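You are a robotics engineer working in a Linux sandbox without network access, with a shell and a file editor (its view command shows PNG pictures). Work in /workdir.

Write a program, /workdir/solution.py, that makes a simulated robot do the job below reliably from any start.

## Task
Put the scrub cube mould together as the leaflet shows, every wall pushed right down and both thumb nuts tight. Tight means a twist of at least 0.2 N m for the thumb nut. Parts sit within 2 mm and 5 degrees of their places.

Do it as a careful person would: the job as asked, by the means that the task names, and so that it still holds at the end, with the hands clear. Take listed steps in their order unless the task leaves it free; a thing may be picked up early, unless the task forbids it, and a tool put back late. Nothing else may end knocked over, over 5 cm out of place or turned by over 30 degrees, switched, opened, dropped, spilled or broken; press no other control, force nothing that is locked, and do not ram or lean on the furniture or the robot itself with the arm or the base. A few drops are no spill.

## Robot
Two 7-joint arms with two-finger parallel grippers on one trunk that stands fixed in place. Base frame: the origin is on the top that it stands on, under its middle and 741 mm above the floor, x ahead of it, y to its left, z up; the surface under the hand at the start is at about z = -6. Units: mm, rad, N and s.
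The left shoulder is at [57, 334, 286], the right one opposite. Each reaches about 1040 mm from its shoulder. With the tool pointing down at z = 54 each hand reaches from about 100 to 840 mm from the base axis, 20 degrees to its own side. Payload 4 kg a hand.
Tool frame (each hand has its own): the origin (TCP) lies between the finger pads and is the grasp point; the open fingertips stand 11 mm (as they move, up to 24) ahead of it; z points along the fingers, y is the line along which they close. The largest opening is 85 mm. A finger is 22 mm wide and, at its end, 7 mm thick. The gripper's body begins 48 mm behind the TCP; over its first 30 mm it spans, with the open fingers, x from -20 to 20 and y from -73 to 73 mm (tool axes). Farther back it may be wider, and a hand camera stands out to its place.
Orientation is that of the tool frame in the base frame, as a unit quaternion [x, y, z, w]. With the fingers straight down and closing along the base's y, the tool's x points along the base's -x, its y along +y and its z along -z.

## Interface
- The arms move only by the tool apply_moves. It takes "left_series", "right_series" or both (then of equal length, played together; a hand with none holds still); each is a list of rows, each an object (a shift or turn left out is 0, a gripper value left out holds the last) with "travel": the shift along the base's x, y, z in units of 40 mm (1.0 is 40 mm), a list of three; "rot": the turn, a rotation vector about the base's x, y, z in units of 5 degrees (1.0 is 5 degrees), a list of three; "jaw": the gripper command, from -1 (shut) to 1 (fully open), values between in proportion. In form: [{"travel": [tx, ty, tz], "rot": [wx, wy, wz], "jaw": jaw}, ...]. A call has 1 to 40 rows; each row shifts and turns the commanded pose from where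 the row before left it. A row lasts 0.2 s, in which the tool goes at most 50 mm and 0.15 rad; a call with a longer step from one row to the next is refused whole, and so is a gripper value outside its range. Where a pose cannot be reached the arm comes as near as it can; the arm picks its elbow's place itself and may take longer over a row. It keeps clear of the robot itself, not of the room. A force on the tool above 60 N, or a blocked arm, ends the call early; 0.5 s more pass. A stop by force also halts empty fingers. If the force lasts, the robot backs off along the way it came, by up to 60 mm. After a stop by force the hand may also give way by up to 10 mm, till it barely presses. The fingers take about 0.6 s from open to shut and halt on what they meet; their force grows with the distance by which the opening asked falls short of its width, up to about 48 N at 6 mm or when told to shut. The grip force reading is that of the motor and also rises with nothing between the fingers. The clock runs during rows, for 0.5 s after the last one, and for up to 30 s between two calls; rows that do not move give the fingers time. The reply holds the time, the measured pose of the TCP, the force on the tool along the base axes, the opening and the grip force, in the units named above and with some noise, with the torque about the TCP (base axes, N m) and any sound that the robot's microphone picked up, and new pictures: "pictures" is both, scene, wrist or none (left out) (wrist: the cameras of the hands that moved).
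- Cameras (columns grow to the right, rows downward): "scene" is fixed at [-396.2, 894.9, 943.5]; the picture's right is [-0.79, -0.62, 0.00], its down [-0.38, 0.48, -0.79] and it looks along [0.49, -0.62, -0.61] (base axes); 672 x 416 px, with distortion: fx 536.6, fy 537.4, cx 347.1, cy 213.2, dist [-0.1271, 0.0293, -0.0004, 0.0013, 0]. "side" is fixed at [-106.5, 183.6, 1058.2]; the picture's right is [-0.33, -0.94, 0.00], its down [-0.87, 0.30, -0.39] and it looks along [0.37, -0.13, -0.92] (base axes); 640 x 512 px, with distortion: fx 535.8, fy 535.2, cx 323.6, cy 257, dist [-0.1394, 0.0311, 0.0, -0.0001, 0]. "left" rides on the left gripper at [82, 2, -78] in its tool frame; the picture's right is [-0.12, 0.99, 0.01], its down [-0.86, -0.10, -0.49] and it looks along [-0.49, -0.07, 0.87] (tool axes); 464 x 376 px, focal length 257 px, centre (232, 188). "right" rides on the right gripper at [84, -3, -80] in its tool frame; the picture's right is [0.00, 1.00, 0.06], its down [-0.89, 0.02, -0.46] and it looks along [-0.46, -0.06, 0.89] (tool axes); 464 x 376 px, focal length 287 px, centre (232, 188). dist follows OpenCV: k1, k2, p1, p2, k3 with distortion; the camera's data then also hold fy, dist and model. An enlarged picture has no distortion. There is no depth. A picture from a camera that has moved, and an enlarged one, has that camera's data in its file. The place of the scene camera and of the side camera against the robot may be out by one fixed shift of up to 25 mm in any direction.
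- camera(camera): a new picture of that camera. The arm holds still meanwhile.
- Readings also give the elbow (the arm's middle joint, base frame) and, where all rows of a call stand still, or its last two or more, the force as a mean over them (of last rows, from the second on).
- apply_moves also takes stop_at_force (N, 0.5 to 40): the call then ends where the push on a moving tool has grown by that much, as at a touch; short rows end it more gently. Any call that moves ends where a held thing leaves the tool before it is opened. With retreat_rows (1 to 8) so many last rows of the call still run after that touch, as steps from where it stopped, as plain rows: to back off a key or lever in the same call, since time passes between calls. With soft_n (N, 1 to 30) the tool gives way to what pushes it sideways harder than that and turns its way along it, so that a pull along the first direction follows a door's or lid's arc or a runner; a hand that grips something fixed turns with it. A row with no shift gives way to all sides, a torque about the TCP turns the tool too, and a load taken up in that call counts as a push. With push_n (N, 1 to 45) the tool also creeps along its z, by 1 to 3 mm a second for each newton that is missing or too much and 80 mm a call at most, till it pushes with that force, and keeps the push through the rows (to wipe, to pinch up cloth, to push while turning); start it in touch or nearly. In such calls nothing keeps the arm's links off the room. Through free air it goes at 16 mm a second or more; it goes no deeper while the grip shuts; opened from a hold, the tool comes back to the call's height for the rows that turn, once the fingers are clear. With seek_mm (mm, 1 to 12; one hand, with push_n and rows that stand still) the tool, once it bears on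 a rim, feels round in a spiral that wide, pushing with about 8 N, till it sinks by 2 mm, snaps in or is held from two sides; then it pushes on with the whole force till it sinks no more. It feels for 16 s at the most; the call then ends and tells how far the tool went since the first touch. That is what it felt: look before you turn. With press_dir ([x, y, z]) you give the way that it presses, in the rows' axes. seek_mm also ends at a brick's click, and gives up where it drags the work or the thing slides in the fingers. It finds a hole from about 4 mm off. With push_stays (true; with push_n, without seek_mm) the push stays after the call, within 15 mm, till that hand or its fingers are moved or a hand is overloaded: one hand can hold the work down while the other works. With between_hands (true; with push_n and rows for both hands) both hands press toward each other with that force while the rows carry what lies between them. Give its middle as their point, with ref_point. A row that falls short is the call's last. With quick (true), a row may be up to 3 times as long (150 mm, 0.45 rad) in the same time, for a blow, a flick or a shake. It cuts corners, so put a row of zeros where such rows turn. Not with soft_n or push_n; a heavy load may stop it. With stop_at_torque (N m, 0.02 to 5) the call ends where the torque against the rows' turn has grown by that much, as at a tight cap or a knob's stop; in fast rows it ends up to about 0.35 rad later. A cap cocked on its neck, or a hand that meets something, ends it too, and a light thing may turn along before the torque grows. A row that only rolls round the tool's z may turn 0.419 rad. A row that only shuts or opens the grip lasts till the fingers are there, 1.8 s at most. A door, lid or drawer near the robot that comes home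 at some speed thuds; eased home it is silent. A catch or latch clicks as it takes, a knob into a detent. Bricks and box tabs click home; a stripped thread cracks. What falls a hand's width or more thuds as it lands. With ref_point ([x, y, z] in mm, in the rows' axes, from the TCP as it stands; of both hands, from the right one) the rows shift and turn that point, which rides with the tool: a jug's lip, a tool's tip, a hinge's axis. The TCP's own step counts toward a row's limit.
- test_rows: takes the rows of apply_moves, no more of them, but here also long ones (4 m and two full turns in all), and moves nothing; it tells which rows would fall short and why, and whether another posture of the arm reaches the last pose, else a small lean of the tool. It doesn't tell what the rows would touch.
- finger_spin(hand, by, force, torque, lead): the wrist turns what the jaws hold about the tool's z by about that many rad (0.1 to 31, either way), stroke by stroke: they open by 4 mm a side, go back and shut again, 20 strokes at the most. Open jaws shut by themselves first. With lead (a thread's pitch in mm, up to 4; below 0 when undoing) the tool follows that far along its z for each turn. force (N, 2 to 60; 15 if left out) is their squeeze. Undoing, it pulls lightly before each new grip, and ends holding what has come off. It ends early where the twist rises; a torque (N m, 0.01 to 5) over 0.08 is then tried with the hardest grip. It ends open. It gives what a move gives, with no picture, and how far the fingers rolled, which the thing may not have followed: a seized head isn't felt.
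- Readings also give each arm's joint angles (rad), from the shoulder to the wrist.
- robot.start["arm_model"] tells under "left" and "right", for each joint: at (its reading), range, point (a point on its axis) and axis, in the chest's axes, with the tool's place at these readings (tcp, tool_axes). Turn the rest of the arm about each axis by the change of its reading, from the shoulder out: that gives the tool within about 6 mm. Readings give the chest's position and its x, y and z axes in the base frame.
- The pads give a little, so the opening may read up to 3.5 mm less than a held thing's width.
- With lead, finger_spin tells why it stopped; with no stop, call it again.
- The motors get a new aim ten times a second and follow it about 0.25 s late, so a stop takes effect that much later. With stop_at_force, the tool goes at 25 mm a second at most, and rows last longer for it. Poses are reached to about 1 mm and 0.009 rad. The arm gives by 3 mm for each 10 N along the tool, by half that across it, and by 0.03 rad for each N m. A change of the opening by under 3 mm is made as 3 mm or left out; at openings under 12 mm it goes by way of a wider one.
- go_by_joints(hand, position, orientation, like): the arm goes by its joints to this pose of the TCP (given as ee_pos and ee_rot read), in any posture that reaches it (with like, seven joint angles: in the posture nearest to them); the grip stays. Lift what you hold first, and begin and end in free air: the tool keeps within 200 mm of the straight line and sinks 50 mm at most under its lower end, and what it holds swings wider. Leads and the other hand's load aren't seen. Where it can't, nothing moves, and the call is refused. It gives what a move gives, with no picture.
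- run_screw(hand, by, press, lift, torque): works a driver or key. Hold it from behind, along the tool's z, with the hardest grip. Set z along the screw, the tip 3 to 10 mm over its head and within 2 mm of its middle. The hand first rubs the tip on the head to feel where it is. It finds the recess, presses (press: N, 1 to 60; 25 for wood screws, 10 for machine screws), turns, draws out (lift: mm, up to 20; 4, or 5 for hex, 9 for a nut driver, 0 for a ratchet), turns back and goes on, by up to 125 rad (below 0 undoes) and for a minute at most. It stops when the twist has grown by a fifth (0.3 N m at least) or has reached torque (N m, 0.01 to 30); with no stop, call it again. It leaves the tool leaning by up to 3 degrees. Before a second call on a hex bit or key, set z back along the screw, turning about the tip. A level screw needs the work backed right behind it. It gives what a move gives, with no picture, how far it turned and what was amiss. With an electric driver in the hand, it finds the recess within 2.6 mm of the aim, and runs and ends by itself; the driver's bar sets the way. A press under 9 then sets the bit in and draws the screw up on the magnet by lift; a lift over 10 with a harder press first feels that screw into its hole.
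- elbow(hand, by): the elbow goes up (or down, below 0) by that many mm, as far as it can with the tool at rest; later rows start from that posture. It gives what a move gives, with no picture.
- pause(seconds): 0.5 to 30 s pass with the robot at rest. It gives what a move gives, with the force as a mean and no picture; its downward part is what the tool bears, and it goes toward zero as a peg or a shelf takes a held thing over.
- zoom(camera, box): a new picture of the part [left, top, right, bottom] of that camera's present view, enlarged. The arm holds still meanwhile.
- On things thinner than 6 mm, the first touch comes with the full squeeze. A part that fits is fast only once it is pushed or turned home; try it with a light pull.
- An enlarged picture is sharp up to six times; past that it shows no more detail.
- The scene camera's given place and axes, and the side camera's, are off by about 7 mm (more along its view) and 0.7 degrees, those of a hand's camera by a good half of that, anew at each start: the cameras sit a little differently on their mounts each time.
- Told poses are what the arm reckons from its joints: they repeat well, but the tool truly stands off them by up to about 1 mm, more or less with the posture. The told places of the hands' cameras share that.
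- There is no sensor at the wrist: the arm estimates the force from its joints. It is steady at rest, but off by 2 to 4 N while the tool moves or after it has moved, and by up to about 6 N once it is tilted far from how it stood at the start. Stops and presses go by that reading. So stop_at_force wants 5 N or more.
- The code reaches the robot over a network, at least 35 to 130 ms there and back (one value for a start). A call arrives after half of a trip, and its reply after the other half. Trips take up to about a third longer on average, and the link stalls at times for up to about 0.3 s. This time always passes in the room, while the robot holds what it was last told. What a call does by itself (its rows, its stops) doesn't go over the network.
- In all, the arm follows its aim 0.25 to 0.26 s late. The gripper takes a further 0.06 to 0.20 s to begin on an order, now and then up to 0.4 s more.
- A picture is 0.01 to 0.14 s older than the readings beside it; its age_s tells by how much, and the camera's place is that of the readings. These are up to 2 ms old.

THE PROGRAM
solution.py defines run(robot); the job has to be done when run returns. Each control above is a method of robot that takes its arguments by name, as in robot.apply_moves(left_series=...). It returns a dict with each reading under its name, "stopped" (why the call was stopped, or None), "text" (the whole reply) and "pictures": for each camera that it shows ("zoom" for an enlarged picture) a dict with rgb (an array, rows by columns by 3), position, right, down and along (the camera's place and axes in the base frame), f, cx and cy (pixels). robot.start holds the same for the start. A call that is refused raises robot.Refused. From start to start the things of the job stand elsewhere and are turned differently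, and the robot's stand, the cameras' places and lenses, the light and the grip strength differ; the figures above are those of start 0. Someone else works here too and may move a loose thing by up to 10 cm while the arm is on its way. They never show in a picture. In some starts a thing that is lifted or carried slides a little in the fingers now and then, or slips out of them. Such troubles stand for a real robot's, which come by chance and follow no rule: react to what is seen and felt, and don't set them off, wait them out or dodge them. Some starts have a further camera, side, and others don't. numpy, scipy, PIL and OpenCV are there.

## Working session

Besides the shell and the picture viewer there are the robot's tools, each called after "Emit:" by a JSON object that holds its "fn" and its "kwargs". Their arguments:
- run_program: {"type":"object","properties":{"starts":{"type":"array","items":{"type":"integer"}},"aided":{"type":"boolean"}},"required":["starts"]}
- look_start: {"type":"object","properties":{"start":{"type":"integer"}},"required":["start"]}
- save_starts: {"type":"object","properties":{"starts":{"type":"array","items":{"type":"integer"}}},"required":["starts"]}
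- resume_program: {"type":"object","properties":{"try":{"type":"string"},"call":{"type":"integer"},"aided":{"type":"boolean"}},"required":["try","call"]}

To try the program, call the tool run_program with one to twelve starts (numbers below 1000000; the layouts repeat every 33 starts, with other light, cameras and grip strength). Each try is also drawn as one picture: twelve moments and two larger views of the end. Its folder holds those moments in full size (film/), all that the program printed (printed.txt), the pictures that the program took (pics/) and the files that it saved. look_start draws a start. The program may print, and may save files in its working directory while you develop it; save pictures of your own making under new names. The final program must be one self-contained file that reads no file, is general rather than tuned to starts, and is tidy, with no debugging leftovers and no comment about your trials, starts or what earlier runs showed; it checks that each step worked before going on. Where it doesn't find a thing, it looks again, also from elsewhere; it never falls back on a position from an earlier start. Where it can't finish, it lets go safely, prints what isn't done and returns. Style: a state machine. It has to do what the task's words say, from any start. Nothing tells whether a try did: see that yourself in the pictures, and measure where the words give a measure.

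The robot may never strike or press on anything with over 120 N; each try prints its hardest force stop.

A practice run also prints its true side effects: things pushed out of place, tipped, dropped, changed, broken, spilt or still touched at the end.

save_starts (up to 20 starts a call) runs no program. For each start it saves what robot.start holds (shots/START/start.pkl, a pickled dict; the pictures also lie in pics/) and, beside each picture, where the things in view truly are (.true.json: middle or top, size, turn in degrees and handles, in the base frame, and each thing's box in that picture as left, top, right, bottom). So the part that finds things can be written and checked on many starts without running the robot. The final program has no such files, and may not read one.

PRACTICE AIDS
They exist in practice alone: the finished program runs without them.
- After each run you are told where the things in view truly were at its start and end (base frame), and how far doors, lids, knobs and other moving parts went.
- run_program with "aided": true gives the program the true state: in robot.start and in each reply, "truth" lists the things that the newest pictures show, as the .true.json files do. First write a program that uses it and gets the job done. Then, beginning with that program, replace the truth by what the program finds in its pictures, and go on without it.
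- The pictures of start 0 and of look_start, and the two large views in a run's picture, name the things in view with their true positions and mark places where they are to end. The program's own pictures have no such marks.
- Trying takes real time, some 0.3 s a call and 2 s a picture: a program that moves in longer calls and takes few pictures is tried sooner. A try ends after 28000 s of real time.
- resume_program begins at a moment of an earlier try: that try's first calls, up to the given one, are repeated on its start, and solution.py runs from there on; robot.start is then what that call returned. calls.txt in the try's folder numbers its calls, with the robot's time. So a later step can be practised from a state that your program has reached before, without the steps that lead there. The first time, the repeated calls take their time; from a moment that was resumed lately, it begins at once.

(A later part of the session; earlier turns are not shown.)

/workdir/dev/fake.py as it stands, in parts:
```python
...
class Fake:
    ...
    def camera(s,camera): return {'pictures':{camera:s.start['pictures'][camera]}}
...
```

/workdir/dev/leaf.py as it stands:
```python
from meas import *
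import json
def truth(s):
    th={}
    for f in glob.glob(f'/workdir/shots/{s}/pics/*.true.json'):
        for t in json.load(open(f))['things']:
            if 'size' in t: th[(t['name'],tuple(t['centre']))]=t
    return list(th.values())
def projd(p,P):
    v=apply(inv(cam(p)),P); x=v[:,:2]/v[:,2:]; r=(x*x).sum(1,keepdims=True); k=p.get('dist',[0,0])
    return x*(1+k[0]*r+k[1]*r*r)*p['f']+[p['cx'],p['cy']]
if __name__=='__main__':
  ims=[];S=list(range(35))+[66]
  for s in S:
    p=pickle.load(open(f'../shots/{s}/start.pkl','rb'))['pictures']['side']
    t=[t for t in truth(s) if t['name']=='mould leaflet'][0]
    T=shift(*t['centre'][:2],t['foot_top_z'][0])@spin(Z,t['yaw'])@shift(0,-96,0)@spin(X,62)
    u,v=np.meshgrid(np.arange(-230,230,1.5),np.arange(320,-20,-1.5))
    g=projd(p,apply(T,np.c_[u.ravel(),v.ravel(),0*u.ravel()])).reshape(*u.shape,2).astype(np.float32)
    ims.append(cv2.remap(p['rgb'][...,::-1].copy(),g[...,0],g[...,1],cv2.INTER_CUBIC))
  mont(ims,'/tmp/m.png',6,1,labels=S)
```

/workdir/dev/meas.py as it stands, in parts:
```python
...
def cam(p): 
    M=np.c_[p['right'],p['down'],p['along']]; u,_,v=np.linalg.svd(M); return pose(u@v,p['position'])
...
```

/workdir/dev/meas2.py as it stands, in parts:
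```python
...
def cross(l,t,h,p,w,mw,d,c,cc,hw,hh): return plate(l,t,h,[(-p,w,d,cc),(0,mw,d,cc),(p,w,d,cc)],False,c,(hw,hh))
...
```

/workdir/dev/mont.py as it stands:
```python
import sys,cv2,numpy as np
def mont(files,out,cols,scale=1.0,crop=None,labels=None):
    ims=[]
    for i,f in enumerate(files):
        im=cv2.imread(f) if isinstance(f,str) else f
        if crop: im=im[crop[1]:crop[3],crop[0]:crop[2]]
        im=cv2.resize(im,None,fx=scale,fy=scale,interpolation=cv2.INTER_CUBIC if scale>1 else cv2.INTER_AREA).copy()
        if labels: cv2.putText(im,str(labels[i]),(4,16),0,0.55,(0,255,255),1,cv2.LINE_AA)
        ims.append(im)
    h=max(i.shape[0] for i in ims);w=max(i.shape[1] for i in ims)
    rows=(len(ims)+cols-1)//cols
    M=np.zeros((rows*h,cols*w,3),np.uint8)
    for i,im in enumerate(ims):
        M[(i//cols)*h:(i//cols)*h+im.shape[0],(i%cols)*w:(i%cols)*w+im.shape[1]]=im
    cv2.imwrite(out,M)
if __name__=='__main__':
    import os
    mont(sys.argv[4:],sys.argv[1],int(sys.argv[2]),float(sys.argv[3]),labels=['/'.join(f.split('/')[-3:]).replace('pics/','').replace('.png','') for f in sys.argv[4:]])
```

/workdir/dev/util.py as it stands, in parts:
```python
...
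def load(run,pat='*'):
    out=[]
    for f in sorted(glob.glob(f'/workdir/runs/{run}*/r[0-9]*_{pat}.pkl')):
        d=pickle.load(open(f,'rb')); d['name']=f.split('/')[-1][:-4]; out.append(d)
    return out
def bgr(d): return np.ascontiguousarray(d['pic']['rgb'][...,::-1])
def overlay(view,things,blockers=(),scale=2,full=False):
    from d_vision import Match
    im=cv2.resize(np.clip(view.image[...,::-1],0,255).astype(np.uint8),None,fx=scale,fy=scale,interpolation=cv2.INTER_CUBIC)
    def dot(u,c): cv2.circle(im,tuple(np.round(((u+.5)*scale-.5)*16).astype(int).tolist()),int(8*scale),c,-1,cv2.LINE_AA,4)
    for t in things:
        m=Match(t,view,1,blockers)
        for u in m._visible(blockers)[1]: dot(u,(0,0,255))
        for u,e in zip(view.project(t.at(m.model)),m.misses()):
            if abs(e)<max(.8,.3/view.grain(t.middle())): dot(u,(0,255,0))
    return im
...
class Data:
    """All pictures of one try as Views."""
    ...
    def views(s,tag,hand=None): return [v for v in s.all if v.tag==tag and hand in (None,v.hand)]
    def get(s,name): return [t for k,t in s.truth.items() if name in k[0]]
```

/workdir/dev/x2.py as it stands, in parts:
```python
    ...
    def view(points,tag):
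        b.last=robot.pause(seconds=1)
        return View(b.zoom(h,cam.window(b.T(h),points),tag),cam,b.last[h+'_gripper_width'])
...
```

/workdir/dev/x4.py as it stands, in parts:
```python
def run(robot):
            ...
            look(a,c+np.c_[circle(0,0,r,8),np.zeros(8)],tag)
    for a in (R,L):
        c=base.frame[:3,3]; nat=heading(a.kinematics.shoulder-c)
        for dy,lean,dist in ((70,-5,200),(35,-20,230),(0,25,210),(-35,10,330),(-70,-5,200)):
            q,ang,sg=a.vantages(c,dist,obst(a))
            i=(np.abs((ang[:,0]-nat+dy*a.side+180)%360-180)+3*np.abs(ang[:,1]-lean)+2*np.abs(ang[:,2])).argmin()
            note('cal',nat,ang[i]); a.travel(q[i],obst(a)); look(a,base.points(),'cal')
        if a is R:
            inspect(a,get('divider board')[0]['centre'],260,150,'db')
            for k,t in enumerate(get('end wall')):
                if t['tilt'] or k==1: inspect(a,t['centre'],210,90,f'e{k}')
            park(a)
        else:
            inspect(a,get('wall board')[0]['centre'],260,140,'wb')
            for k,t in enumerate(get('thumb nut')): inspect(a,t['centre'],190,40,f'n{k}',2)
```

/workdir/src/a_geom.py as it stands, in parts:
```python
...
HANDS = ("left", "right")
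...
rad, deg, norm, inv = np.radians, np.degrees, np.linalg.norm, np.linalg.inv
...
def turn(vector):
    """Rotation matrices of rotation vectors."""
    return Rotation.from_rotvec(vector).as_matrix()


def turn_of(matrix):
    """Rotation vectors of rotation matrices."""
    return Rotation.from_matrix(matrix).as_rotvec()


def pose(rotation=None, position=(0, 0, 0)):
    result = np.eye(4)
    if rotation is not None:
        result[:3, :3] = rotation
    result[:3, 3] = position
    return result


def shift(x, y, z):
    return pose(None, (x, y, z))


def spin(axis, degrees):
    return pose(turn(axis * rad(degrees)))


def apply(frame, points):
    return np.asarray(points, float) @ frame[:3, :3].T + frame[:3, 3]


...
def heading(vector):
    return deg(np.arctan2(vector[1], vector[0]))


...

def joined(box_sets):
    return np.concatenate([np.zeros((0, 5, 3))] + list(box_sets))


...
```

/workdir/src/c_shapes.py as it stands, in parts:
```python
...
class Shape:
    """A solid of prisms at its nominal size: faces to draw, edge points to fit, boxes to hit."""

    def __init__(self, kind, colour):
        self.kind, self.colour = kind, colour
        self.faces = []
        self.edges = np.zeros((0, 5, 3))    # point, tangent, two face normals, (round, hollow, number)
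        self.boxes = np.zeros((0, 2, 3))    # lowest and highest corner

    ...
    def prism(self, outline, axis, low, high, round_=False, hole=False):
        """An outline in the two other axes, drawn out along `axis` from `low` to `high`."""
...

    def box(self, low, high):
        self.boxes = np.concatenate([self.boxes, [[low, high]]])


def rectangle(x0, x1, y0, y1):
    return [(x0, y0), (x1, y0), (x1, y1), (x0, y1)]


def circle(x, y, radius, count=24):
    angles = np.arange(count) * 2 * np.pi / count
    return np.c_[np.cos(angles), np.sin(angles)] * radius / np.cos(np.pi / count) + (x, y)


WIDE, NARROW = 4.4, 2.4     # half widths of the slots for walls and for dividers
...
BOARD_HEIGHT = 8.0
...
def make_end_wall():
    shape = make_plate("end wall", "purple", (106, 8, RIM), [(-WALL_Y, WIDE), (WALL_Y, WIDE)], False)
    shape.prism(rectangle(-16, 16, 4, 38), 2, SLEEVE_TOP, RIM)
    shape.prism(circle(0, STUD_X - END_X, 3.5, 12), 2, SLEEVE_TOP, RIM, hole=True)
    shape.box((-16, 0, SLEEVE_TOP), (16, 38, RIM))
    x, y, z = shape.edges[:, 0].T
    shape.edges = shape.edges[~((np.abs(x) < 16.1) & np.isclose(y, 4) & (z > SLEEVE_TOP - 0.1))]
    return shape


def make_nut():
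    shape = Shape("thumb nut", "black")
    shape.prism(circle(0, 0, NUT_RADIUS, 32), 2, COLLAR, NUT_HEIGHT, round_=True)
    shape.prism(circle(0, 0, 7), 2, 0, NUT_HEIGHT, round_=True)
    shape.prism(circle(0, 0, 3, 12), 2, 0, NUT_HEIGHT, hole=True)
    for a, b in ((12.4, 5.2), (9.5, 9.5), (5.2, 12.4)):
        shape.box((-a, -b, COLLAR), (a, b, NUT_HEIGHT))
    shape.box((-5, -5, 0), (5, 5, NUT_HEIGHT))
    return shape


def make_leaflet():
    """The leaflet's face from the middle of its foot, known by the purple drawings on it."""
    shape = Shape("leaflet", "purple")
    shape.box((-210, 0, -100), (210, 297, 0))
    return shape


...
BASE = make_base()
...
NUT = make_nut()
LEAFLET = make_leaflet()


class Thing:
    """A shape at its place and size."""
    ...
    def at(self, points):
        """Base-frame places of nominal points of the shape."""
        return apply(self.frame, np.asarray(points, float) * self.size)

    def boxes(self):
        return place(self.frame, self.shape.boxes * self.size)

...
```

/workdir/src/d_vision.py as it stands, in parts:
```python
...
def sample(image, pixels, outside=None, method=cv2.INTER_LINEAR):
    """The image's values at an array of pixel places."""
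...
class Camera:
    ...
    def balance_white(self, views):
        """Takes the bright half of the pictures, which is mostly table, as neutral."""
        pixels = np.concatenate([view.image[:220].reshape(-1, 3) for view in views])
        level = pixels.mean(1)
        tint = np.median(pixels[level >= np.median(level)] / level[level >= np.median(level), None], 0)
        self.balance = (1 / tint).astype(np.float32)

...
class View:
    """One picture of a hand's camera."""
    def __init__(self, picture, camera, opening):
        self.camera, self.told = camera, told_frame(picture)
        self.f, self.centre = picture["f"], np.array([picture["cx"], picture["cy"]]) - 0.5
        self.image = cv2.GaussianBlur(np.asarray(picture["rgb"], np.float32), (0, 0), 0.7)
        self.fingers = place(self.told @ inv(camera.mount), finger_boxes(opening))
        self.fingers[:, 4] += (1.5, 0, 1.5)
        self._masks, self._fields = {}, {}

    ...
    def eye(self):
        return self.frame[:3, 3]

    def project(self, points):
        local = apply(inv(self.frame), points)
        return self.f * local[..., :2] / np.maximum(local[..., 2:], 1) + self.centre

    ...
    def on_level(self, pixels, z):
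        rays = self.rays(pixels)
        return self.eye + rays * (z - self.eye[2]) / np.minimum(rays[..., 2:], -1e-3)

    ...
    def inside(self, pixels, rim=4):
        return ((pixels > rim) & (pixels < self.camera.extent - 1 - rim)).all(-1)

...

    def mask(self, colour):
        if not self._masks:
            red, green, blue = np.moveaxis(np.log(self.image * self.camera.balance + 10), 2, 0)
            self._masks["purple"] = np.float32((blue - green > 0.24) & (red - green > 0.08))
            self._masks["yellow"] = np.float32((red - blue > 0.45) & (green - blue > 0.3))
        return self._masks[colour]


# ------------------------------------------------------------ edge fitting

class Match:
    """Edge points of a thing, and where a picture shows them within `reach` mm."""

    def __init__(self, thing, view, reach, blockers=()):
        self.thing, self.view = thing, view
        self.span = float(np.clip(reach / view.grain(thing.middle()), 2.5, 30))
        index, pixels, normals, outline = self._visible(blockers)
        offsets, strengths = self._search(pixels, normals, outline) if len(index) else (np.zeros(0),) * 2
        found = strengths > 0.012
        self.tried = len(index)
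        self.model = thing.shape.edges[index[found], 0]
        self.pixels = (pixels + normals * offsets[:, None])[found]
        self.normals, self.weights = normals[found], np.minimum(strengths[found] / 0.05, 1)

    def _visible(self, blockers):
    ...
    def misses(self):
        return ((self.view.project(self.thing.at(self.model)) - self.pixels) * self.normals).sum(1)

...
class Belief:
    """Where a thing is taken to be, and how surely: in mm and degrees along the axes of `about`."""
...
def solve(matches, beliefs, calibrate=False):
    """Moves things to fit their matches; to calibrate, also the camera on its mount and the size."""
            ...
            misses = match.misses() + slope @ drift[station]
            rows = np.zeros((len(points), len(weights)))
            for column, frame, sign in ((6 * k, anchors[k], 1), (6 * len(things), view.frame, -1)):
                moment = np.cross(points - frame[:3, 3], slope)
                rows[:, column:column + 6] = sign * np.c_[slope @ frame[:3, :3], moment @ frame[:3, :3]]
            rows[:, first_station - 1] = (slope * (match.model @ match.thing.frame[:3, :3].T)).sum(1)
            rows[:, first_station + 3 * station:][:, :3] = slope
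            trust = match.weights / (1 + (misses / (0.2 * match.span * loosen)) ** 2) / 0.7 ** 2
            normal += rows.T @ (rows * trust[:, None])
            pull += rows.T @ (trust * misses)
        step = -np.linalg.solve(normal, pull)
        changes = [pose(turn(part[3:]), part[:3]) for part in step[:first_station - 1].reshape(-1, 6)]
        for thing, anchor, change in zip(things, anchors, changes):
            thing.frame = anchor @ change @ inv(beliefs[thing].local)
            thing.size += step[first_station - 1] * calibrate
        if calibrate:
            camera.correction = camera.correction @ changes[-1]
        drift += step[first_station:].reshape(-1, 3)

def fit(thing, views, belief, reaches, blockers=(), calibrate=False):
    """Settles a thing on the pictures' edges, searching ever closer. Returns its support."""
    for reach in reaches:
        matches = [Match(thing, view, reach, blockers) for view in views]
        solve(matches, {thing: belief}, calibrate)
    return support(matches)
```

View /tmp/m.png

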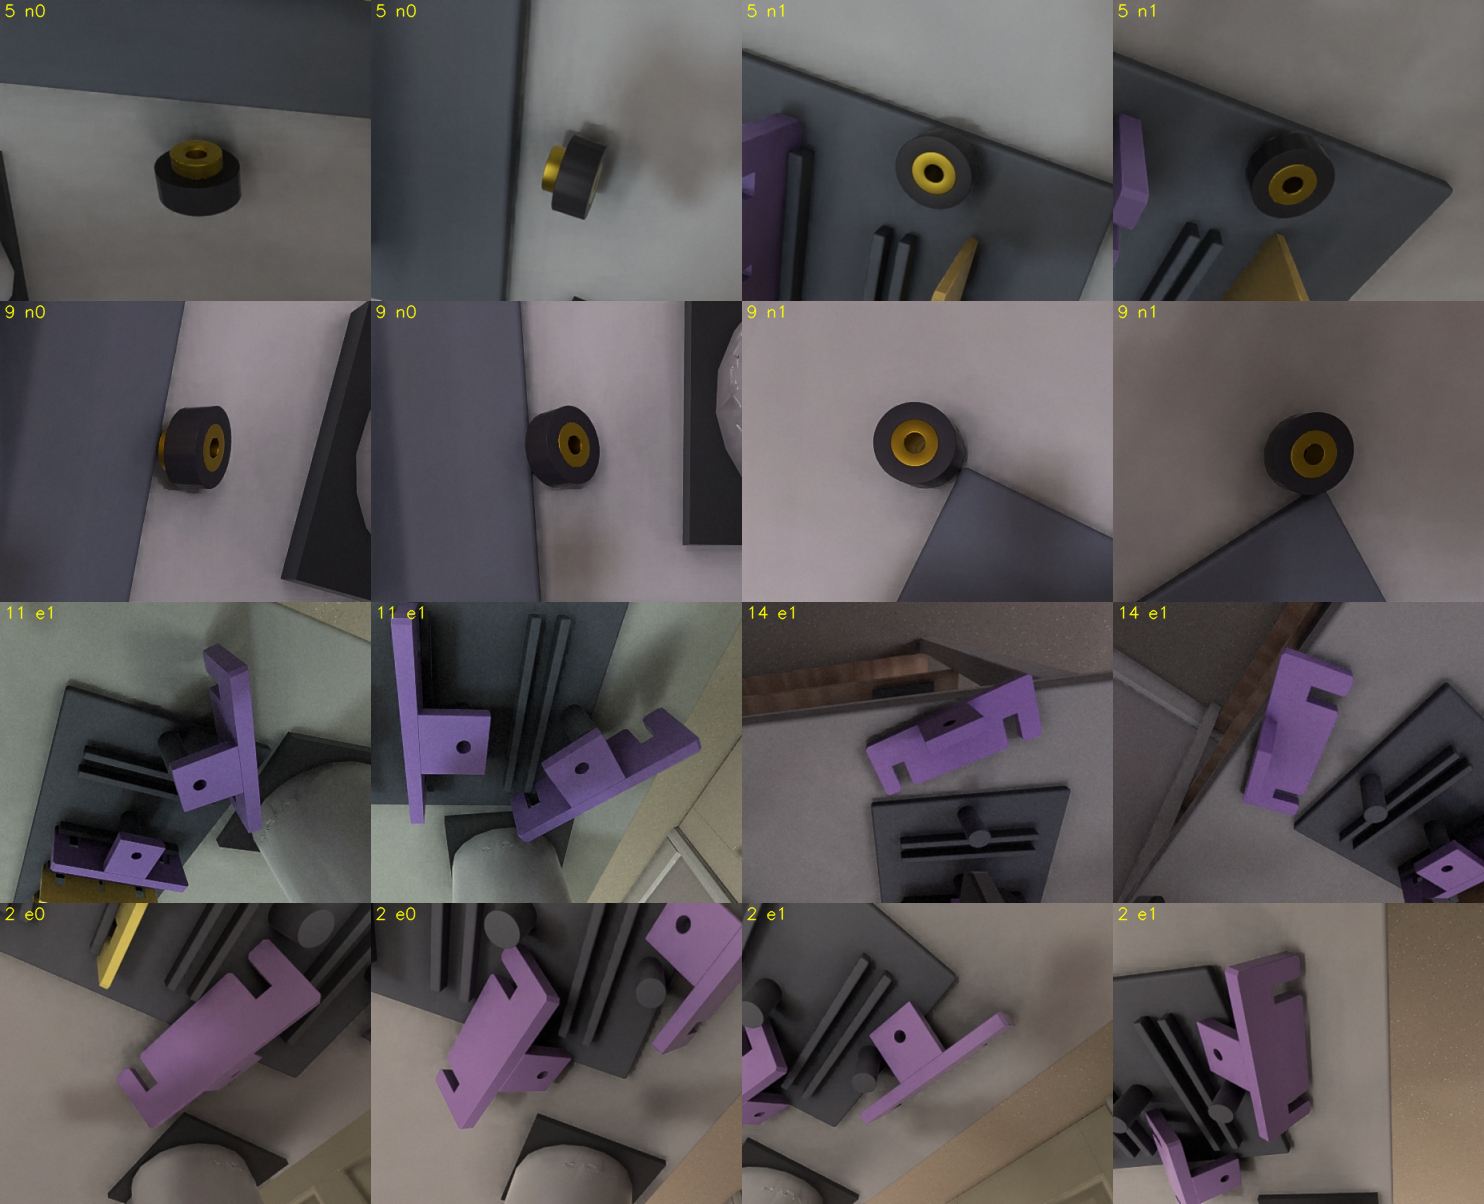

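```bash
cd /workdir && python - <<'E'
p='src/d_vision.py'; t=open(p).read()
a=t.index('    def mask(self, colour):'); b=t.index('# ------------------------------------------------------------ edge fitting')
t=t[:a]+'''    def mask(self, colour):
        if not self._masks:
            red, green, blue = np.moveaxis(np.log(self.image * self.camera.balance + 10), 2, 0)
            table = np.percentile(green[:220], 70)
            self._masks = {name: np.float32(mask) for name, mask in (
                ("purple", (blue - green > 0.24) & (red - green > 0.08)),
                ("yellow", (red - blue > 0.45) & (green - blue > 0.3)),
                ("white", green >= table), ("grey", green < table - 0.2))}
            self._masks["brass"] = self._masks["yellow"]
        return self._masks[colour]

    def covered(self, things):
        """The pixels that the fingers and the things take up."""
        cover = np.zeros(self.image.shape[:2], np.uint8)
        for corners in self.project(corners_of(self.fingers)):
            cv2.fillConvexPoly(cover, cv2.convexHull(np.int32(corners)), 1)
        for thing in things:
            for face, _ in thing.shape.faces:
                cv2.fillPoly(cover, [np.int32(np.round(self.project(thing.at(face))))], 1)
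        cover[[0, -1]] = cover[:, [0, -1]] = 1
        return cv2.dilate(cover, np.ones((5, 5))) > 0


'''+t[b:]
t=t.replace("self._masks, self._fields = {}, {}","self._masks = {}")
# outline dilation as a nuisance parameter
t=t.replace("        self.normals, self.weights = normals[found]","        self.outline = outline[found]\n        self.normals, self.weights = normals[found]")
t=t.replace('''            normal += rows.T @ (rows * trust[:, None])
            pull += rows.T @ (trust * misses)
''','''            swell = trust * match.outline / np.sqrt(trust @ match.outline + 1 / BLUR ** 2)
            normal += rows.T @ (rows * trust[:, None]) - np.outer(swell @ rows, swell @ rows)
            pull += rows.T @ (trust * misses) - (swell @ rows) * (swell @ misses)
''')
t=t.replace('''class Match:''','''BLUR = 0.3  # pixels by which a picture may swell or shrink a thing's outline


class Match:''')
open(p,'w').write(t)
p='src/a_geom.py'; t=open(p).read()
t=t.replace('''def joined(''','''def corners_of(boxes):
    signs = np.array([(x, y, z) for x in (-1, 1) for y in (-1, 1) for z in (-1, 1)])
    return boxes[..., 3:4, :] + (signs * boxes[..., 4:, :]) @ boxes[..., :3, :]


def joined(''')
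open(p,'w').write(t)
p='src/c_shapes.py'; t=open(p).read()
t=t.replace('Shape("thumb nut", "black")','Shape("thumb nut", "brass")')
open(p,'w').write(t)
E
cat > src/e_search.py <<'E'
from d_vision import *  # DEV


# ------------------------------------------------------------------ search

class EdgeMap:
    """For each pixel and each of eight directions, the nearest edge that no known thing explains."""

    def __init__(self, view, colour, known):
        self.view, self.open = view, ~view.covered(known)
        self.area = self.open & (view.mask(colour) > 0)
        image = cv2.GaussianBlur(np.log(view.image + 40), (0, 0), 0.6)
        dx, dy = (np.int16(125 * cv2.Sobel(image, cv2.CV_32F, *order)) for order in ((1, 0), (0, 1)))
        edges = (cv2.Canny(dx, dy, 10, 24, L2gradient=True) > 0) & self.open
        if colour in ("purple", "yellow"):
            edges &= cv2.dilate(view.mask(colour), np.ones((5, 5))) > 0
        direction = np.angle(((dy - 1j * dx) ** 2).sum(2)) * 4 / np.pi
        self.nearest = np.full((8,) + edges.shape + (2,), -9999, np.int16)
        for k in range(8):
            chosen = edges & (np.abs((direction - k + 4) % 8 - 4) < 0.95)
            if chosen.any():
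                labels = cv2.distanceTransformWithLabels(np.uint8(~chosen), cv2.DIST_L2, 5, labelType=cv2.DIST_LABEL_PIXEL)[1]
                self.nearest[k] = np.argwhere(chosen)[labels - 1, ::-1]

    def compare(self, edges, frames, slack):
        """For a shape's edge points at many frames: how far they count, agree and miss (mm), and along what."""
        local = np.float32(inv(self.view.frame) @ frames)
        x, y, z = np.moveaxis(local[:, :3, :3] @ edges[:, 0].T + local[:, :3, 3:], 1, 0)
        tx, ty, tz = np.moveaxis(local[:, :3, :3] @ edges[:, 1].T, 1, 0)
        z = np.maximum(z, 1)
        x, y = x / z, y / z
        tx, ty = tx - x * tz, ty - y * tz
        eyes = -np.einsum("nij,ni->nj", local[:, :3, :3], local[:, :3, 3])
        first, second = (eyes @ edges[:, k].T > (edges[:, k] * edges[:, 0]).sum(1) for k in (2, 3))
        u, v = self.view.f * x + float(self.view.centre[0]), self.view.f * y + float(self.view.centre[1])
        row, column = (np.clip(w + 0.5, 0, limit - 1).astype(int) for w, limit in zip((v, u), self.open.shape))
        nearest = self.nearest[(np.arctan2(ty, tx) * (8 / np.pi) + 8.5).astype(int) % 8, row, column]
        du, dv = ((w - nearest[..., k]) * z / self.view.f for k, w in enumerate((u, v)))
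        length = np.hypot(tx, ty) + 1e-6
        counts = length * (self.open[row, column] & np.where(edges[:, 4, 0] > 0, first ^ second, first | second))
        return counts, np.maximum(1 - np.hypot(du, dv) / slack, 0), (du * ty - dv * tx) / length, (ty / length, -tx / length, x, y)


def rate(edges, frames, maps, slack):
    """The evidence that the pictures give for a shape at each frame."""
    scores = np.zeros(len(frames))
    for edge_map in maps:
        near = np.nonzero(edge_map.view.inside(edge_map.view.project(frames[:, :3, 3]), -120))[0]
        for part in np.array_split(near, len(near) // 1000 + 1):
            counts, agreement = edge_map.compare(edges, frames[part], slack)[:2]
            scores[part] += (counts * (agreement - 0.3)).mean(1)
    return scores


def draw_in(edges, frames, maps, slack, stiffness):
    """One step that takes each frame toward the edges within `slack` mm."""
    normal, pull = np.diag(stiffness), 0
    levers = edges[:, 0] @ frames[:, :3, :3].transpose(0, 2, 1)
    for edge_map in maps:
        counts, agreement, misses, (nx, ny, x, y) = edge_map.compare(edges, frames, slack)
        slope = np.stack([nx, ny, -nx * x - ny * y], 2) @ edge_map.view.frame[:3, :3].T
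        rows = np.concatenate([slope, np.cross(levers, slope)], 2)
        trusted = (rows * (counts * agreement)[..., None]).transpose(0, 2, 1)
        normal, pull = normal + trusted @ rows, pull + trusted @ misses[..., None]
    step = -np.linalg.solve(normal, pull)[..., 0]
    frames[:, :3, :3], frames[:, :3, 3] = turn(step[:, 3:]) @ frames[:, :3, :3], frames[:, :3, 3] + step[:, :3]


def search(shape, size, maps, spots, attitudes, level=False, count=8):
    """The likeliest places of a shape, starting with its middle at each spot in each attitude."""
    middle = Thing(shape, pose(), size).middle()
    edges = np.float32(shape.edges[shape.edges[:, 4, 1] == 0])
    edges[:, 0] = edges[:, 0] * size - middle
    few, many = (edges[np.linspace(0, len(edges) - 1, number).astype(int)] for number in (60, 170))
    frames = np.tile(np.eye(4), (len(spots), len(attitudes), 1, 1))
    frames[..., :3, :3], frames[..., :3, 3] = attitudes, spots[:, None]
    scores = rate(few, frames.reshape(-1, 4, 4), maps, 14).reshape(frames.shape[:2])
    scores[scores < np.sort(scores, 1)[:, -4:].min(1, keepdims=True)] = -np.inf
    frames = frames.reshape(-1, 4, 4)[np.argsort(-scores.ravel())[:400]]
    stiffness = (1, 1, 20, 1e9, 1e9, 100) if level else (1, 1, 2, 200, 200, 100)
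    for slacks, keep in (((16, 12, 9, 7), 150), ((7, 5, 4, 3), 150)):
        for slack in slacks:
            draw_in(many, frames, maps, slack, stiffness)
        scores = rate(many, frames, maps, slack)
        frames = frames[np.argsort(-scores)[:min(keep, (scores > 0).sum())]]
    found = []
    for frame in frames:
        alike = [norm(frame[:3, 3] - other[:3, 3]) < 5 and frame[:3, 2] @ other[:3, 2] > 0.97
                 and shape.same_heading(frame[:3, 0] @ other[:3, 0]) for other in found]
        if len(found) < count and not any(alike):
            found.append(frame)
    return [Thing(shape, frame @ pose(None, -middle), size) for frame in found]


def spots_in(maps, z, spacing):
    """Places on the work surface behind which a picture shows the colour that is looked for."""
    places = np.concatenate([m.view.on_level(np.argwhere(m.area)[::3, ::-1], z) for m in maps])
    places = places[(np.abs(places[:, :2] - (270, 0)) < (260, 720)).all(1)]
    cells = np.unique(np.round(places[:, :2] / spacing) @ (1, 1j)) * spacing
    return np.c_[cells.real, cells.imag, np.full(len(cells), z)]


def attitudes_of(yaws, rolls=(0,)):
    return np.array([turn(Z * rad(yaw)) @ turn(X * rad(roll)) for yaw in yaws for roll in rolls])
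E
python - <<'E'
p='/workdir/src/c_shapes.py'; t=open(p).read()
t=t.replace('''    def __init__(self, kind, colour):
        self.kind, self.colour = kind, colour
''','''    def __init__(self, kind, colour, period=180):
        self.kind, self.colour = kind, colour
        self.period = period                # the turn about z after which it looks the same
''').replace('''    def box(self, low, high):''','''    def same_heading(self, cosine):
        return self.period < 180 or (abs(cosine) if self.period == 180 else cosine) > 0.97

    def box(self, low, high):''').replace('Shape("thumb nut", "brass")','Shape("thumb nut", "brass", 15)').replace('''    shape.prism(rectangle(-16, 16, 4, 38)''','''    shape.period = 360
    shape.prism(rectangle(-16, 16, 4, 38)''')
open(p,'w').write(t)
E
sed -i 's/from d_vision import/from e_search import/' src/f_arms.py
cat > dev/t3.py <<'E'
import sys,time; sys.path.insert(0,'/workdir/dev')
from util import *
from e_search import *
def calib(D,verbose=True):
    sv=D.views('sv')
    for h in HANDS: D.cam[h].balance_white(D.views('sv',h))
    t0=time.time(); maps=[EdgeMap(v,'white',[]) for v in sv]; t1=time.time()
    sp=spots_in(maps,15,18)
    C=search(BASE,1,maps,sp,attitudes_of(range(0,180,10)),True,3); t2=time.time()
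    T=D.get('mould base')[0]
    if verbose: print(D.dir[-8:],round(t1-t0,1),round(t2-t1,1),len(sp),[(c.frame[:3,3]-T['centre']).round().tolist() for c in C],(heading(C[0].frame[:3,0])-T['yaw']+90)%180-90)
    base=C[0]
    for h in ('right','left'):
        V=D.views('cal',h); M=[]
        for v in V:
            m=[EdgeMap(v,'white',[])]
            c=search(BASE,base.size,m,base.middle()+np.array([(x,y,0) for x in (-15,0,15) for y in (-15,0,15)]),base.frame[None,:3,:3],True,1)[0]
            s=fit(c,[v],Belief(c,30,2),(5,3,1.5)); mm=Match(c,v,1); mm.thing=base; mm.s=s; M.append(mm)
        bel=Belief(base,30,(.3,.3,10))
        solve(M,{base:bel},True)
        s=fit(base,V,bel,(2,1),calibrate=True)
        if verbose: print('  ',h,np.array([m.s for m in M]),round(s,2),base.middle()-T['centre'],round(base.size*230-T['size'][0],2),round(base.size,4),D.cam[h].correction[:3,3],deg(turn_of(D.cam[h].correction[:3,:3])),deg(base.frame[:2,2]))
    return base
if __name__=='__main__':
    for s in (2,5,9,11,13,14,15,28):
        D=Data(f'009_start{s}'); b=calib(D)
        pickle.dump((b.frame,b.size,{h:(D.cam[h].correction,D.cam[h].balance) for h in HANDS}),open(D.dir+'/cal.pkl','wb'))
E
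python dev/t3.py
```

```text
Traceback (most recent call last):
  File "/workdir/dev/t3.py", line 26, in <module>
    D=Data(f'009_start{s}'); b=calib(D)
                               ~~~~~^^^
  File "/workdir/dev/t3.py", line 11, in calib
    if verbose: print(D.dir[-8:],round(t1-t0,1),round(t2-t1,1),len(sp),[(c.frame[:3,3]-T['centre']).round().tolist() for c in C],(heading(C[0].frame[:3,0])-T['yaw']+90)%180-90)
                                                                                                                                          ~^^^
IndexError: list index out of range
```

```bash
cd /workdir && python - <<'E'
p='src/e_search.py'; t=open(p).read()
t=t.replace('''    for slacks, keep in (((16, 12, 9, 7), 150), ((7, 5, 4, 3), 150)):''','''    for slacks in ((16, 12, 9, 7), (7, 5, 4, 3)):''')
t=t.replace('''        scores = rate(many, frames, maps, slack)
        frames = frames[np.argsort(-scores)[:min(keep, (scores > 0).sum())]]
''','''        frames = frames[np.argsort(-rate(many, frames, maps, slack))[:150]]
''').replace("(1, 1, 20, 1e9, 1e9, 100)","(1, 1, 1, 1e9, 1e9, 100)")
open(p,'w').write(t)
E
python dev/t3.py
```

```text
9_start2 0.3 0.4 1011 [[4.0, 19.0, -51.0], [-6.0, -0.0, -28.0], [3.0, -1.0, -23.0]] -0.8347628524121404
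   right [0.72 0.76 0.94 0.95 0.96] 0.95 [-0.55 -0.94 -0.02] 0.06 0.9264 [ 3.08  2.06 -0.08] [-0.35  0.09 -0.01] [0.11 0.01]
   left [0.94 0.94 0.96 0.95 0.96] 0.95 [-0.38 -0.36 -0.63] 0.36 0.9277 [-3.38  2.35 -0.5 ] [-0.3   0.04  0.18] [0.08 0.06]
9_start5 0.3 0.3 929 [[-2.0, 1.0, -27.0], [-4.0, 6.0, -26.0], [5.0, -24.0, -27.0]] 0.4962661629319314
   right [0.96 0.96 0.96 0.95 0.94] 0.95 [ 0.33  0.13 -0.67] 1.16 0.9746 [4.09 2.77 1.83] [-0.14 -0.1  -0.1 ] [-0.03 -0.07]
   left [0.95 0.95 0.98 0.94 0.95] 0.96 [-0.91 -0.06  0.6 ] 0.31 0.9709 [ 0.38  0.74 -8.17] [-0.25  0.1   0.07] [ 0.1  -0.09]
9_start9 0.3 0.3 883 [[-1.0, -1.0, -20.0], [-2.0, 6.0, -19.0], [2.0, -17.0, -19.0]] -0.27187332514137097
   right [0.96 0.94 0.94 0.94 0.95] 0.95 [-0.01  0.59  1.13] 0.8 0.9948 [ 1.32  0.75 -8.33] [ 0.24  0.09 -0.28] [-0.04  0.  ]
   left [0.95 0.94 0.97 0.94 0.95] 0.95 [-1.29  0.79  0.76] 0.05 0.9915 [1.3  0.76 2.5 ] [ 0.09 -0.15  0.06] [ 0.02 -0.06]
_start11 0.3 0.4 1016 [[5.0, -4.0, -16.0], [-11.0, -32.0, -16.0], [23.0, 26.0, -18.0]] 0.3343080201154862
   right [0.95 0.94 0.95 0.94 0.95] 0.95 [ 0.12  0.22 -0.49] 0.67 1.0073 [-0.77 -0.28  5.59] [-0.05  0.1  -0.01] [-0.08 -0.06]
   left [0.96 0.94 0.96 0.95 0.93] 0.96 [ 0.54 -0.25  0.07] 0.59 1.0069 [2.65 6.1  1.44] [-0.07 -0.17 -0.01] [-0.12  0.01]
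_start13 0.3 0.4 908 [[0.0, -2.0, -14.0], [-12.0, -2.0, -13.0], [-28.0, -3.0, -13.0]] -0.4823183013110679
   right [0.94 0.95 0.94 0.95 0.96] 0.95 [ 0.04 -0.1   0.2 ] -0.02 0.9825 [ 0.46  2.64 -3.22] [ 0.21 -0.03 -0.17] [ 0.03 -0.12]
   left [0.94 0.95 0.96 0.94 0.97] 0.95 [0.26 0.3  0.23] 0.46 0.9846 [0.81 3.87 5.66] [ 0.45 -0.12  0.15] [ 0.02 -0.07]
_start14 0.3 0.4 1013 [[-3.0, 3.0, -19.0], [-15.0, 30.0, -19.0], [11.0, -25.0, -19.0]] -0.41488273626164585
   right [0.96 0.95 0.96 0.95 0.95] 0.96 [-0.56 -0.31  0.21] 0.64 1.0028 [ 5.47  0.31 -0.99] [-0.21 -0.27 -0.24] [0.02 0.04]
   left [0.96 0.95 0.96 0.95 0.95] 0.95 [0.57 0.05 0.78] -0.58 0.9975 [-1.05  1.   -2.77] [ 0.56 -0.2  -0.23] [-0.01 -0.05]
_start15 0.3 0.4 957 [[7.0, -6.0, -12.0], [-7.0, 4.0, -34.0], [21.0, -21.0, -13.0]] -0.6174391685015621
   right [0.96 0.94 0.97 0.95 0.95] 0.95 [-0.17 -0.25  0.27] -0.44 1.0459 [-0.33 -1.16  0.24] [ 0.46 -0.35 -0.3 ] [0.12 0.04]
   left [0.95 0.94 0.94 0.94 0.95] 0.95 [ 0.12 -0.09  0.33] 0.02 1.0479 [ 1.83  0.17 -3.77] [-0.06  0.15 -0.09] [0.15 0.06]
_start28 0.3 0.4 1029 [[-17.0, 3.0, -24.0], [7.0, -10.0, -30.0], [-16.0, 4.0, -33.0]] -1.4273704876717943
   right [0.96 0.94 0.78 0.95 0.96] 0.95 [-0.56 -1.    0.12] -0.22 1.0642 [ 7.16 -0.53  5.28] [ 0.3  -0.18 -0.38] [-0.    0.02]
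   left [0.94 0.95 0.96 0.95 0.97] 0.95 [-0.32 -0.62  0.56] 1.08 1.0699 [ 1.66 -2.45  8.91] [-0.11  0.   -0.12] [0.01 0.03]
```

```bash
cd /workdir && cat >> dev/util.py <<'E'
def calibrated(run):
    from d_vision import Thing,BASE
    D=Data(run); F,s,c=pickle.load(open(D.dir+'/cal.pkl','rb'))
    for h in c: D.cam[h].correction,D.cam[h].balance=c[h]
    D.base=Thing(BASE,F,s); D.size=s; D.table=F[2,3]-20*s
    return D
E
cat > dev/t4.py <<'E'
import sys,time; sys.path.insert(0,'/workdir/dev')
from util import *
from e_search import *
ims=[]
for s,name,tag,(a,b),k in ((13,'divider board','db',(130,70),0),(2,'divider board','db',(130,70),0),(14,'wall board','wb',(100,95),0),(5,'wall board','wb',(100,95),0)):
    D=calibrated(f'009_start{s}'); T=D.get(name)[0]; V=D.views(tag)
    sh=Shape('b','grey'); sh.prism(rectangle(-a,a,-b,b),2,0,8); sh.box((-a,-b,0),(a,b,8))
    t=Thing(sh,shift(*T['centre'][:2],D.table)@spin(Z,T['yaw']),D.size)
    print(fit(t,V,Belief(t,3,(.2,.2,2)),(3,2,1)),t.frame[:3,3],T['centre'],D.table,np.array(T['size'])/D.size)
    v=min(V,key=lambda v:norm(v.eye[:2]-t.frame[:2,3]))
    u,w=np.meshgrid(np.arange(-140,140,.4),np.arange(104,-104,-.4))
    im=sample(v.image,v.project(t.at(np.stack([u,w,0*u+18],2))),0)[...,::-1]
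    im=np.ascontiguousarray(np.clip(255*(im/200)**.6,0,255).astype(np.uint8))
    for x in range(-120,121,20): cv2.line(im,(int((x+140)/.4),0),(int((x+140)/.4),12),(0,255,0)); cv2.putText(im,str(x),(int((x+140)/.4)-10,24),0,.35,(0,255,0))
    ims.append(im)
mont(ims,'/tmp/m.png',2,1)
E
python dev/t4.py
```

```text
0.8153846153846154 [ 250.88 -220.7    -8.34] [251.0, -221.0, 13.0] -7.199765516874603 [260.01 140.16  39.61]
0.6661290322580645 [ 223.24 -196.22   -4.88] [224.0, -196.0, 14.0] -4.9548444694857015 [259.8  140.14  39.89]
0.8124174372523117 [279.56 363.13  -4.57] [279.0, 363.0, 5.0] -3.128401168193772 [200.5  190.48  18.05]
0.7525380710659898 [246.62 237.96  -3.16] [247.0, 238.0, 6.0] -2.321640268768242 [199.81 190.54  17.51]
```

View /tmp/m.png

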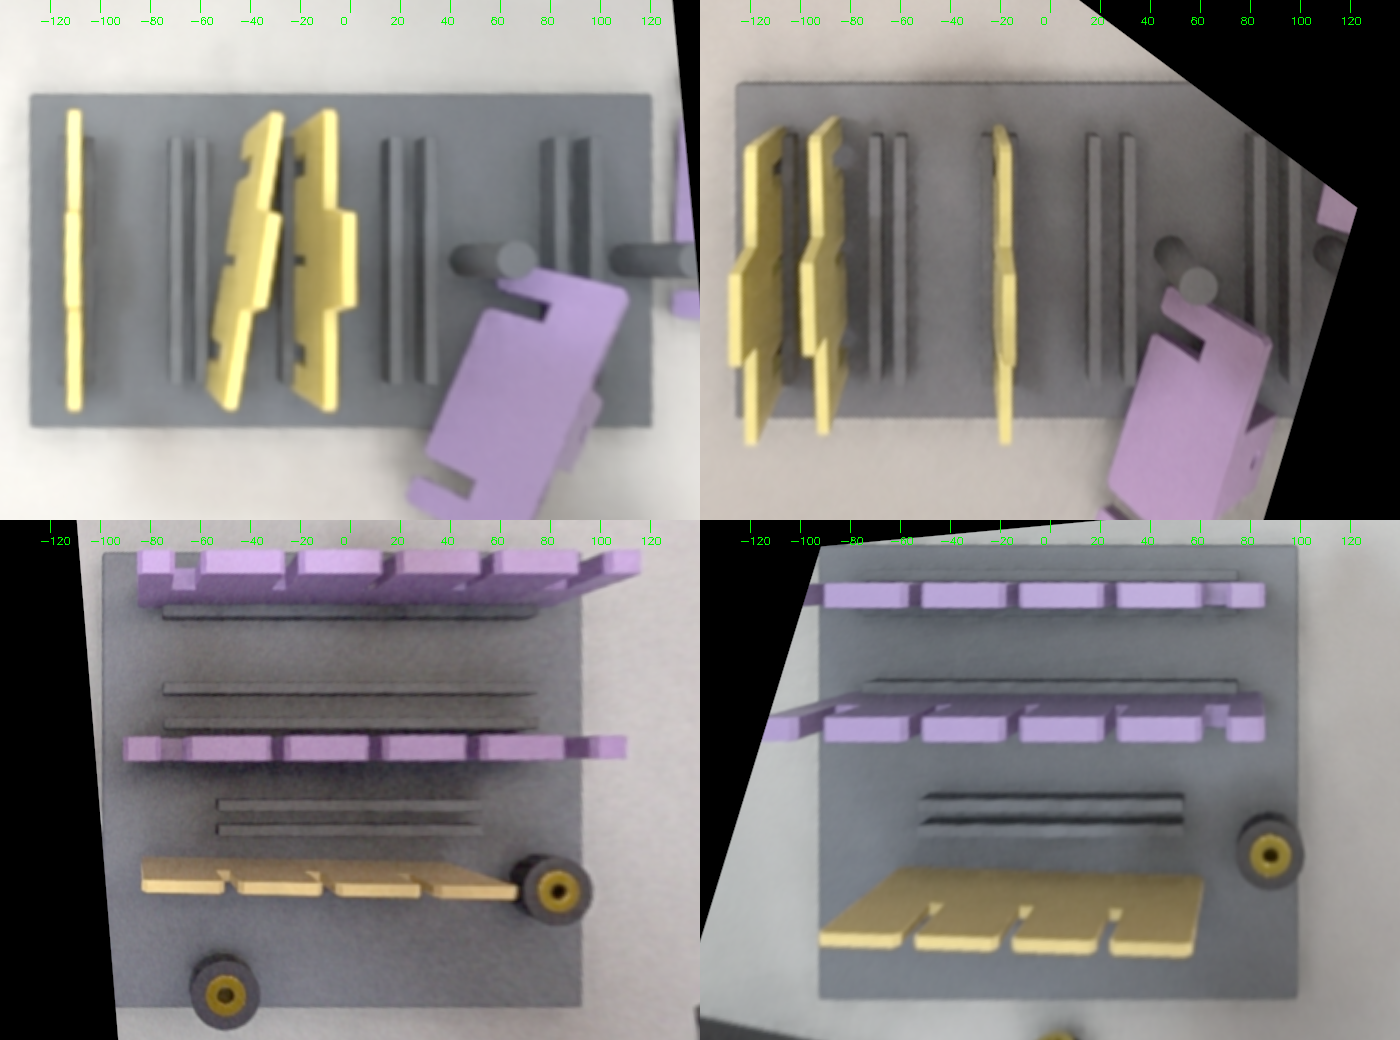

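```bash
cd /workdir && python - <<'E'
p='src/c_shapes.py'; t=open(p).read()
t=t.replace('''def make_leaflet():''','''def make_board(kind, length, width, slots, pegs=()):
    """A board with pairs of rails across it, between which the parts are meant to stand."""
    shape = Shape(kind, "grey", 360)
    blocks = [((-length / 2, -width / 2, 0), (length / 2, width / 2, BOARD_HEIGHT))]
    for x, half, reach in slots:
        blocks += [((a, -reach, BOARD_HEIGHT), (a + 4, reach, 18)) for a in (x - half - 4.4, x + half + 0.4)]
    for low, high in blocks:
        shape.prism(rectangle(low[0], high[0], low[1], high[1]), 2, low[2], high[2])
        shape.box(low, high)
    for x in pegs:
        shape.prism(circle(x, 0, 6, 16), 2, BOARD_HEIGHT, 40, round_=True)
        shape.box((x - 5.5, -5.5, 0), (x + 5.5, 5.5, 40))
    shape.edges = shape.edges[(shape.edges[:, 2, 2] > 0.5) | (shape.edges[:, 0, 2] == 0)]
    return shape


def make_leaflet():''').replace("LEAFLET = make_leaflet()\n",'''BOARDS = (make_board("wall board", 190, 200, [(-15, NARROW, 53), (30, WIDE, 75), (75, WIDE, 75)]),
          make_board("divider board", 260, 140, [(-110, NARROW, 49), (-65, NARROW, 49), (-20, NARROW, 49),
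                                                 (25, WIDE, 49), (90, WIDE, 49)], (51, 116)))
LEAFLET = make_leaflet()
''')
open(p,'w').write(t)
E
cat > dev/t5.py <<'E'
import sys,time; sys.path.insert(0,'/workdir/dev')
from util import *
from e_search import *
def mk(R,r,c,top,h,H):
    shape = Shape("thumb nut", "brass",15)
    shape.prism(circle(0, 0, R, 32), 2, c, top, round_=True)
    shape.prism(circle(0, 0, r), 2, 0, H, round_=True)
    shape.prism(circle(0, 0, h, 12), 2, 0, H, hole=True)
    for a, b in ((12.4, 5.2), (9.5, 9.5), (5.2, 12.4)): shape.box((-a*R/13.5, -b*R/13.5, c), (a*R/13.5, b*R/13.5, min(top,H)))
    shape.box((-5, -5, 0), (5, 5, min(top,H))); return shape
items=[]
for s in (5,9,2,28):
    D=calibrated(f'009_start{s}')
    for tag in ('n0','n1'):
        V=D.views(tag); maps=[EdgeMap(v,'brass',[]) for v in V]; t0=time.time()
        C=search(NUT,D.size,maps,spots_in(maps,D.table+14,6),attitudes_of(range(0,360,30),(0,45,90,180)))
        S=[fit(c,V,Belief(c,3,10),(2,1,1)) for c in C]; c=C[np.argmax(S)]
        T=min(D.get('nut'),key=lambda t:norm(t['centre']-c.middle()))
        print(s,round(time.time()-t0,1),np.array(S),c.middle()-T['centre'],round(deg(np.arccos(c.frame[2,2]))),T['tilt']); items.append((c,V))
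p=np.array([13.5,7.,5,16,3,16])
def sc(p):
    sh=mk(*p); o=0
    for c,V in items:
        t=Thing(sh,c.frame.copy(),c.size); fit(t,V,Belief(t,2,5),(1,.7))
        M=[Match(t,v,.7) for v in V]; o+=sum(np.exp(-(m.misses()/1.)**2).sum() for m in M)/sum(m.tried for m in M)
    return o/len(items)
best=sc(p)
for st in (.4,.2,.1):
    for i in (1,0,2,3,4,5):
        for d in (st,-st):
            while True:
                q=p.copy(); q[i]+=d; v=sc(q)
                if v>best: best,p=v,q
                else: break
    print(p,best)
ims=[]
for c,V in items[:4]:
    c.shape=mk(*p); fit(c,V,Belief(c,2,5),(1,.7)); ims+=[overlay(v,[c],scale=1)[60:330,90:370] for v in V]
mont(ims,'/tmp/m.png',4,1)
from leaf import *
acc=[]
for s in range(33):
    p=pickle.load(open(f'/workdir/shots/{s}/start.pkl','rb'))['pictures']['side']
    t=[t for t in truth(s) if t['name']=='mould leaflet'][0]
    T=shift(*t['centre'][:2],t['foot_top_z'][0])@spin(Z,t['yaw'])@shift(0,-96,0)@spin(X,62)
    u,v=np.meshgrid(np.arange(-230,230,1.),np.arange(320,-20,-1.))
    g=projd(p,apply(T,np.c_[u.ravel(),v.ravel(),0*u.ravel()])).reshape(*u.shape,2).astype(np.float32)
    acc.append(cv2.remap(p['rgb'][...,::-1].copy(),g[...,0],g[...,1],cv2.INTER_CUBIC))
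D=calibrated('009_start11'); t=D.get('leaflet')[0]; T=shift(*t['centre'][:2],t['foot_top_z'][0])@spin(Z,t['yaw'])@shift(0,-96,0)@spin(X,62)
o=[]
for h in HANDS:
    vw=View(D.start['pictures'][h],D.cam[h],85); o.append(sample(vw.image,vw.project(apply(T,np.stack([u,v,0*u],2))),0)[...,::-1].astype(np.uint8))
mont([np.median(acc,0).astype(np.uint8)]+o,'/tmp/m2.png',3,1)
D=calibrated('009_start9'); mont([bgr(v.d) for v in D.views('sv')],'/tmp/m3.png',6,.5)
mont([cv2.imread(f'/tmp/m{k}.png') for k in ('',)],'/tmp/m.png',1,1)
a=[cv2.imread(f'/tmp/m{k}.png') for k in ('',2,3)]; cv2.imwrite('/tmp/m.png',np.vstack([np.pad(i,((0,0),(0,1400-i.shape[1]),(0,0))) for i in a]))
E
python dev/t5.py
```

```text
5 0.1 [0.56 0.62 0.39 0.42 0.28 0.33 0.41 0.33] [-5.17  0.16  0.52] 89 90
5 0.1 [0.46 0.38 0.36 0.34 0.27 0.35 0.34 0.3 ] [-3.86  1.1  -0.59] 163 0
9 0.1 [0.61 0.37 0.29 0.35 0.34 0.34 0.33 0.55] [-0.29  0.28  1.36] 43 43
9 0.1 [0.47 0.49 0.45 0.4  0.4  0.35 0.44 0.31] [-0.24 -0.55  6.3 ] 172 0
2 0.1 [0.71 0.53 0.47 0.5  0.39 0.45 0.52 0.52] [-1.28  1.23  7.83] 172 0
2 0.1 [0.46 0.68 0.62 0.49 0.46 0.51 0.4  0.51] [0.15 0.56 5.01] 173 0
28 0.1 [0.42 0.46 0.45 0.47 0.48 0.45 0.46 0.41] [-4.59 -9.51 -3.02] 178 0
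28 0.1 [0.55 0.56 0.47 0.47 0.43 0.51 0.42 0.46] [-2.4   0.14 -0.7 ] 171 0
[13.5  7.8  5.  16.   3.4 16. ] 0.5058046586316632
[13.5  7.8  5.  16.   3.2 15.8] 0.5112418220383439
[13.6  7.8  5.  16.   3.3 15.8] 0.5205097576296732
```

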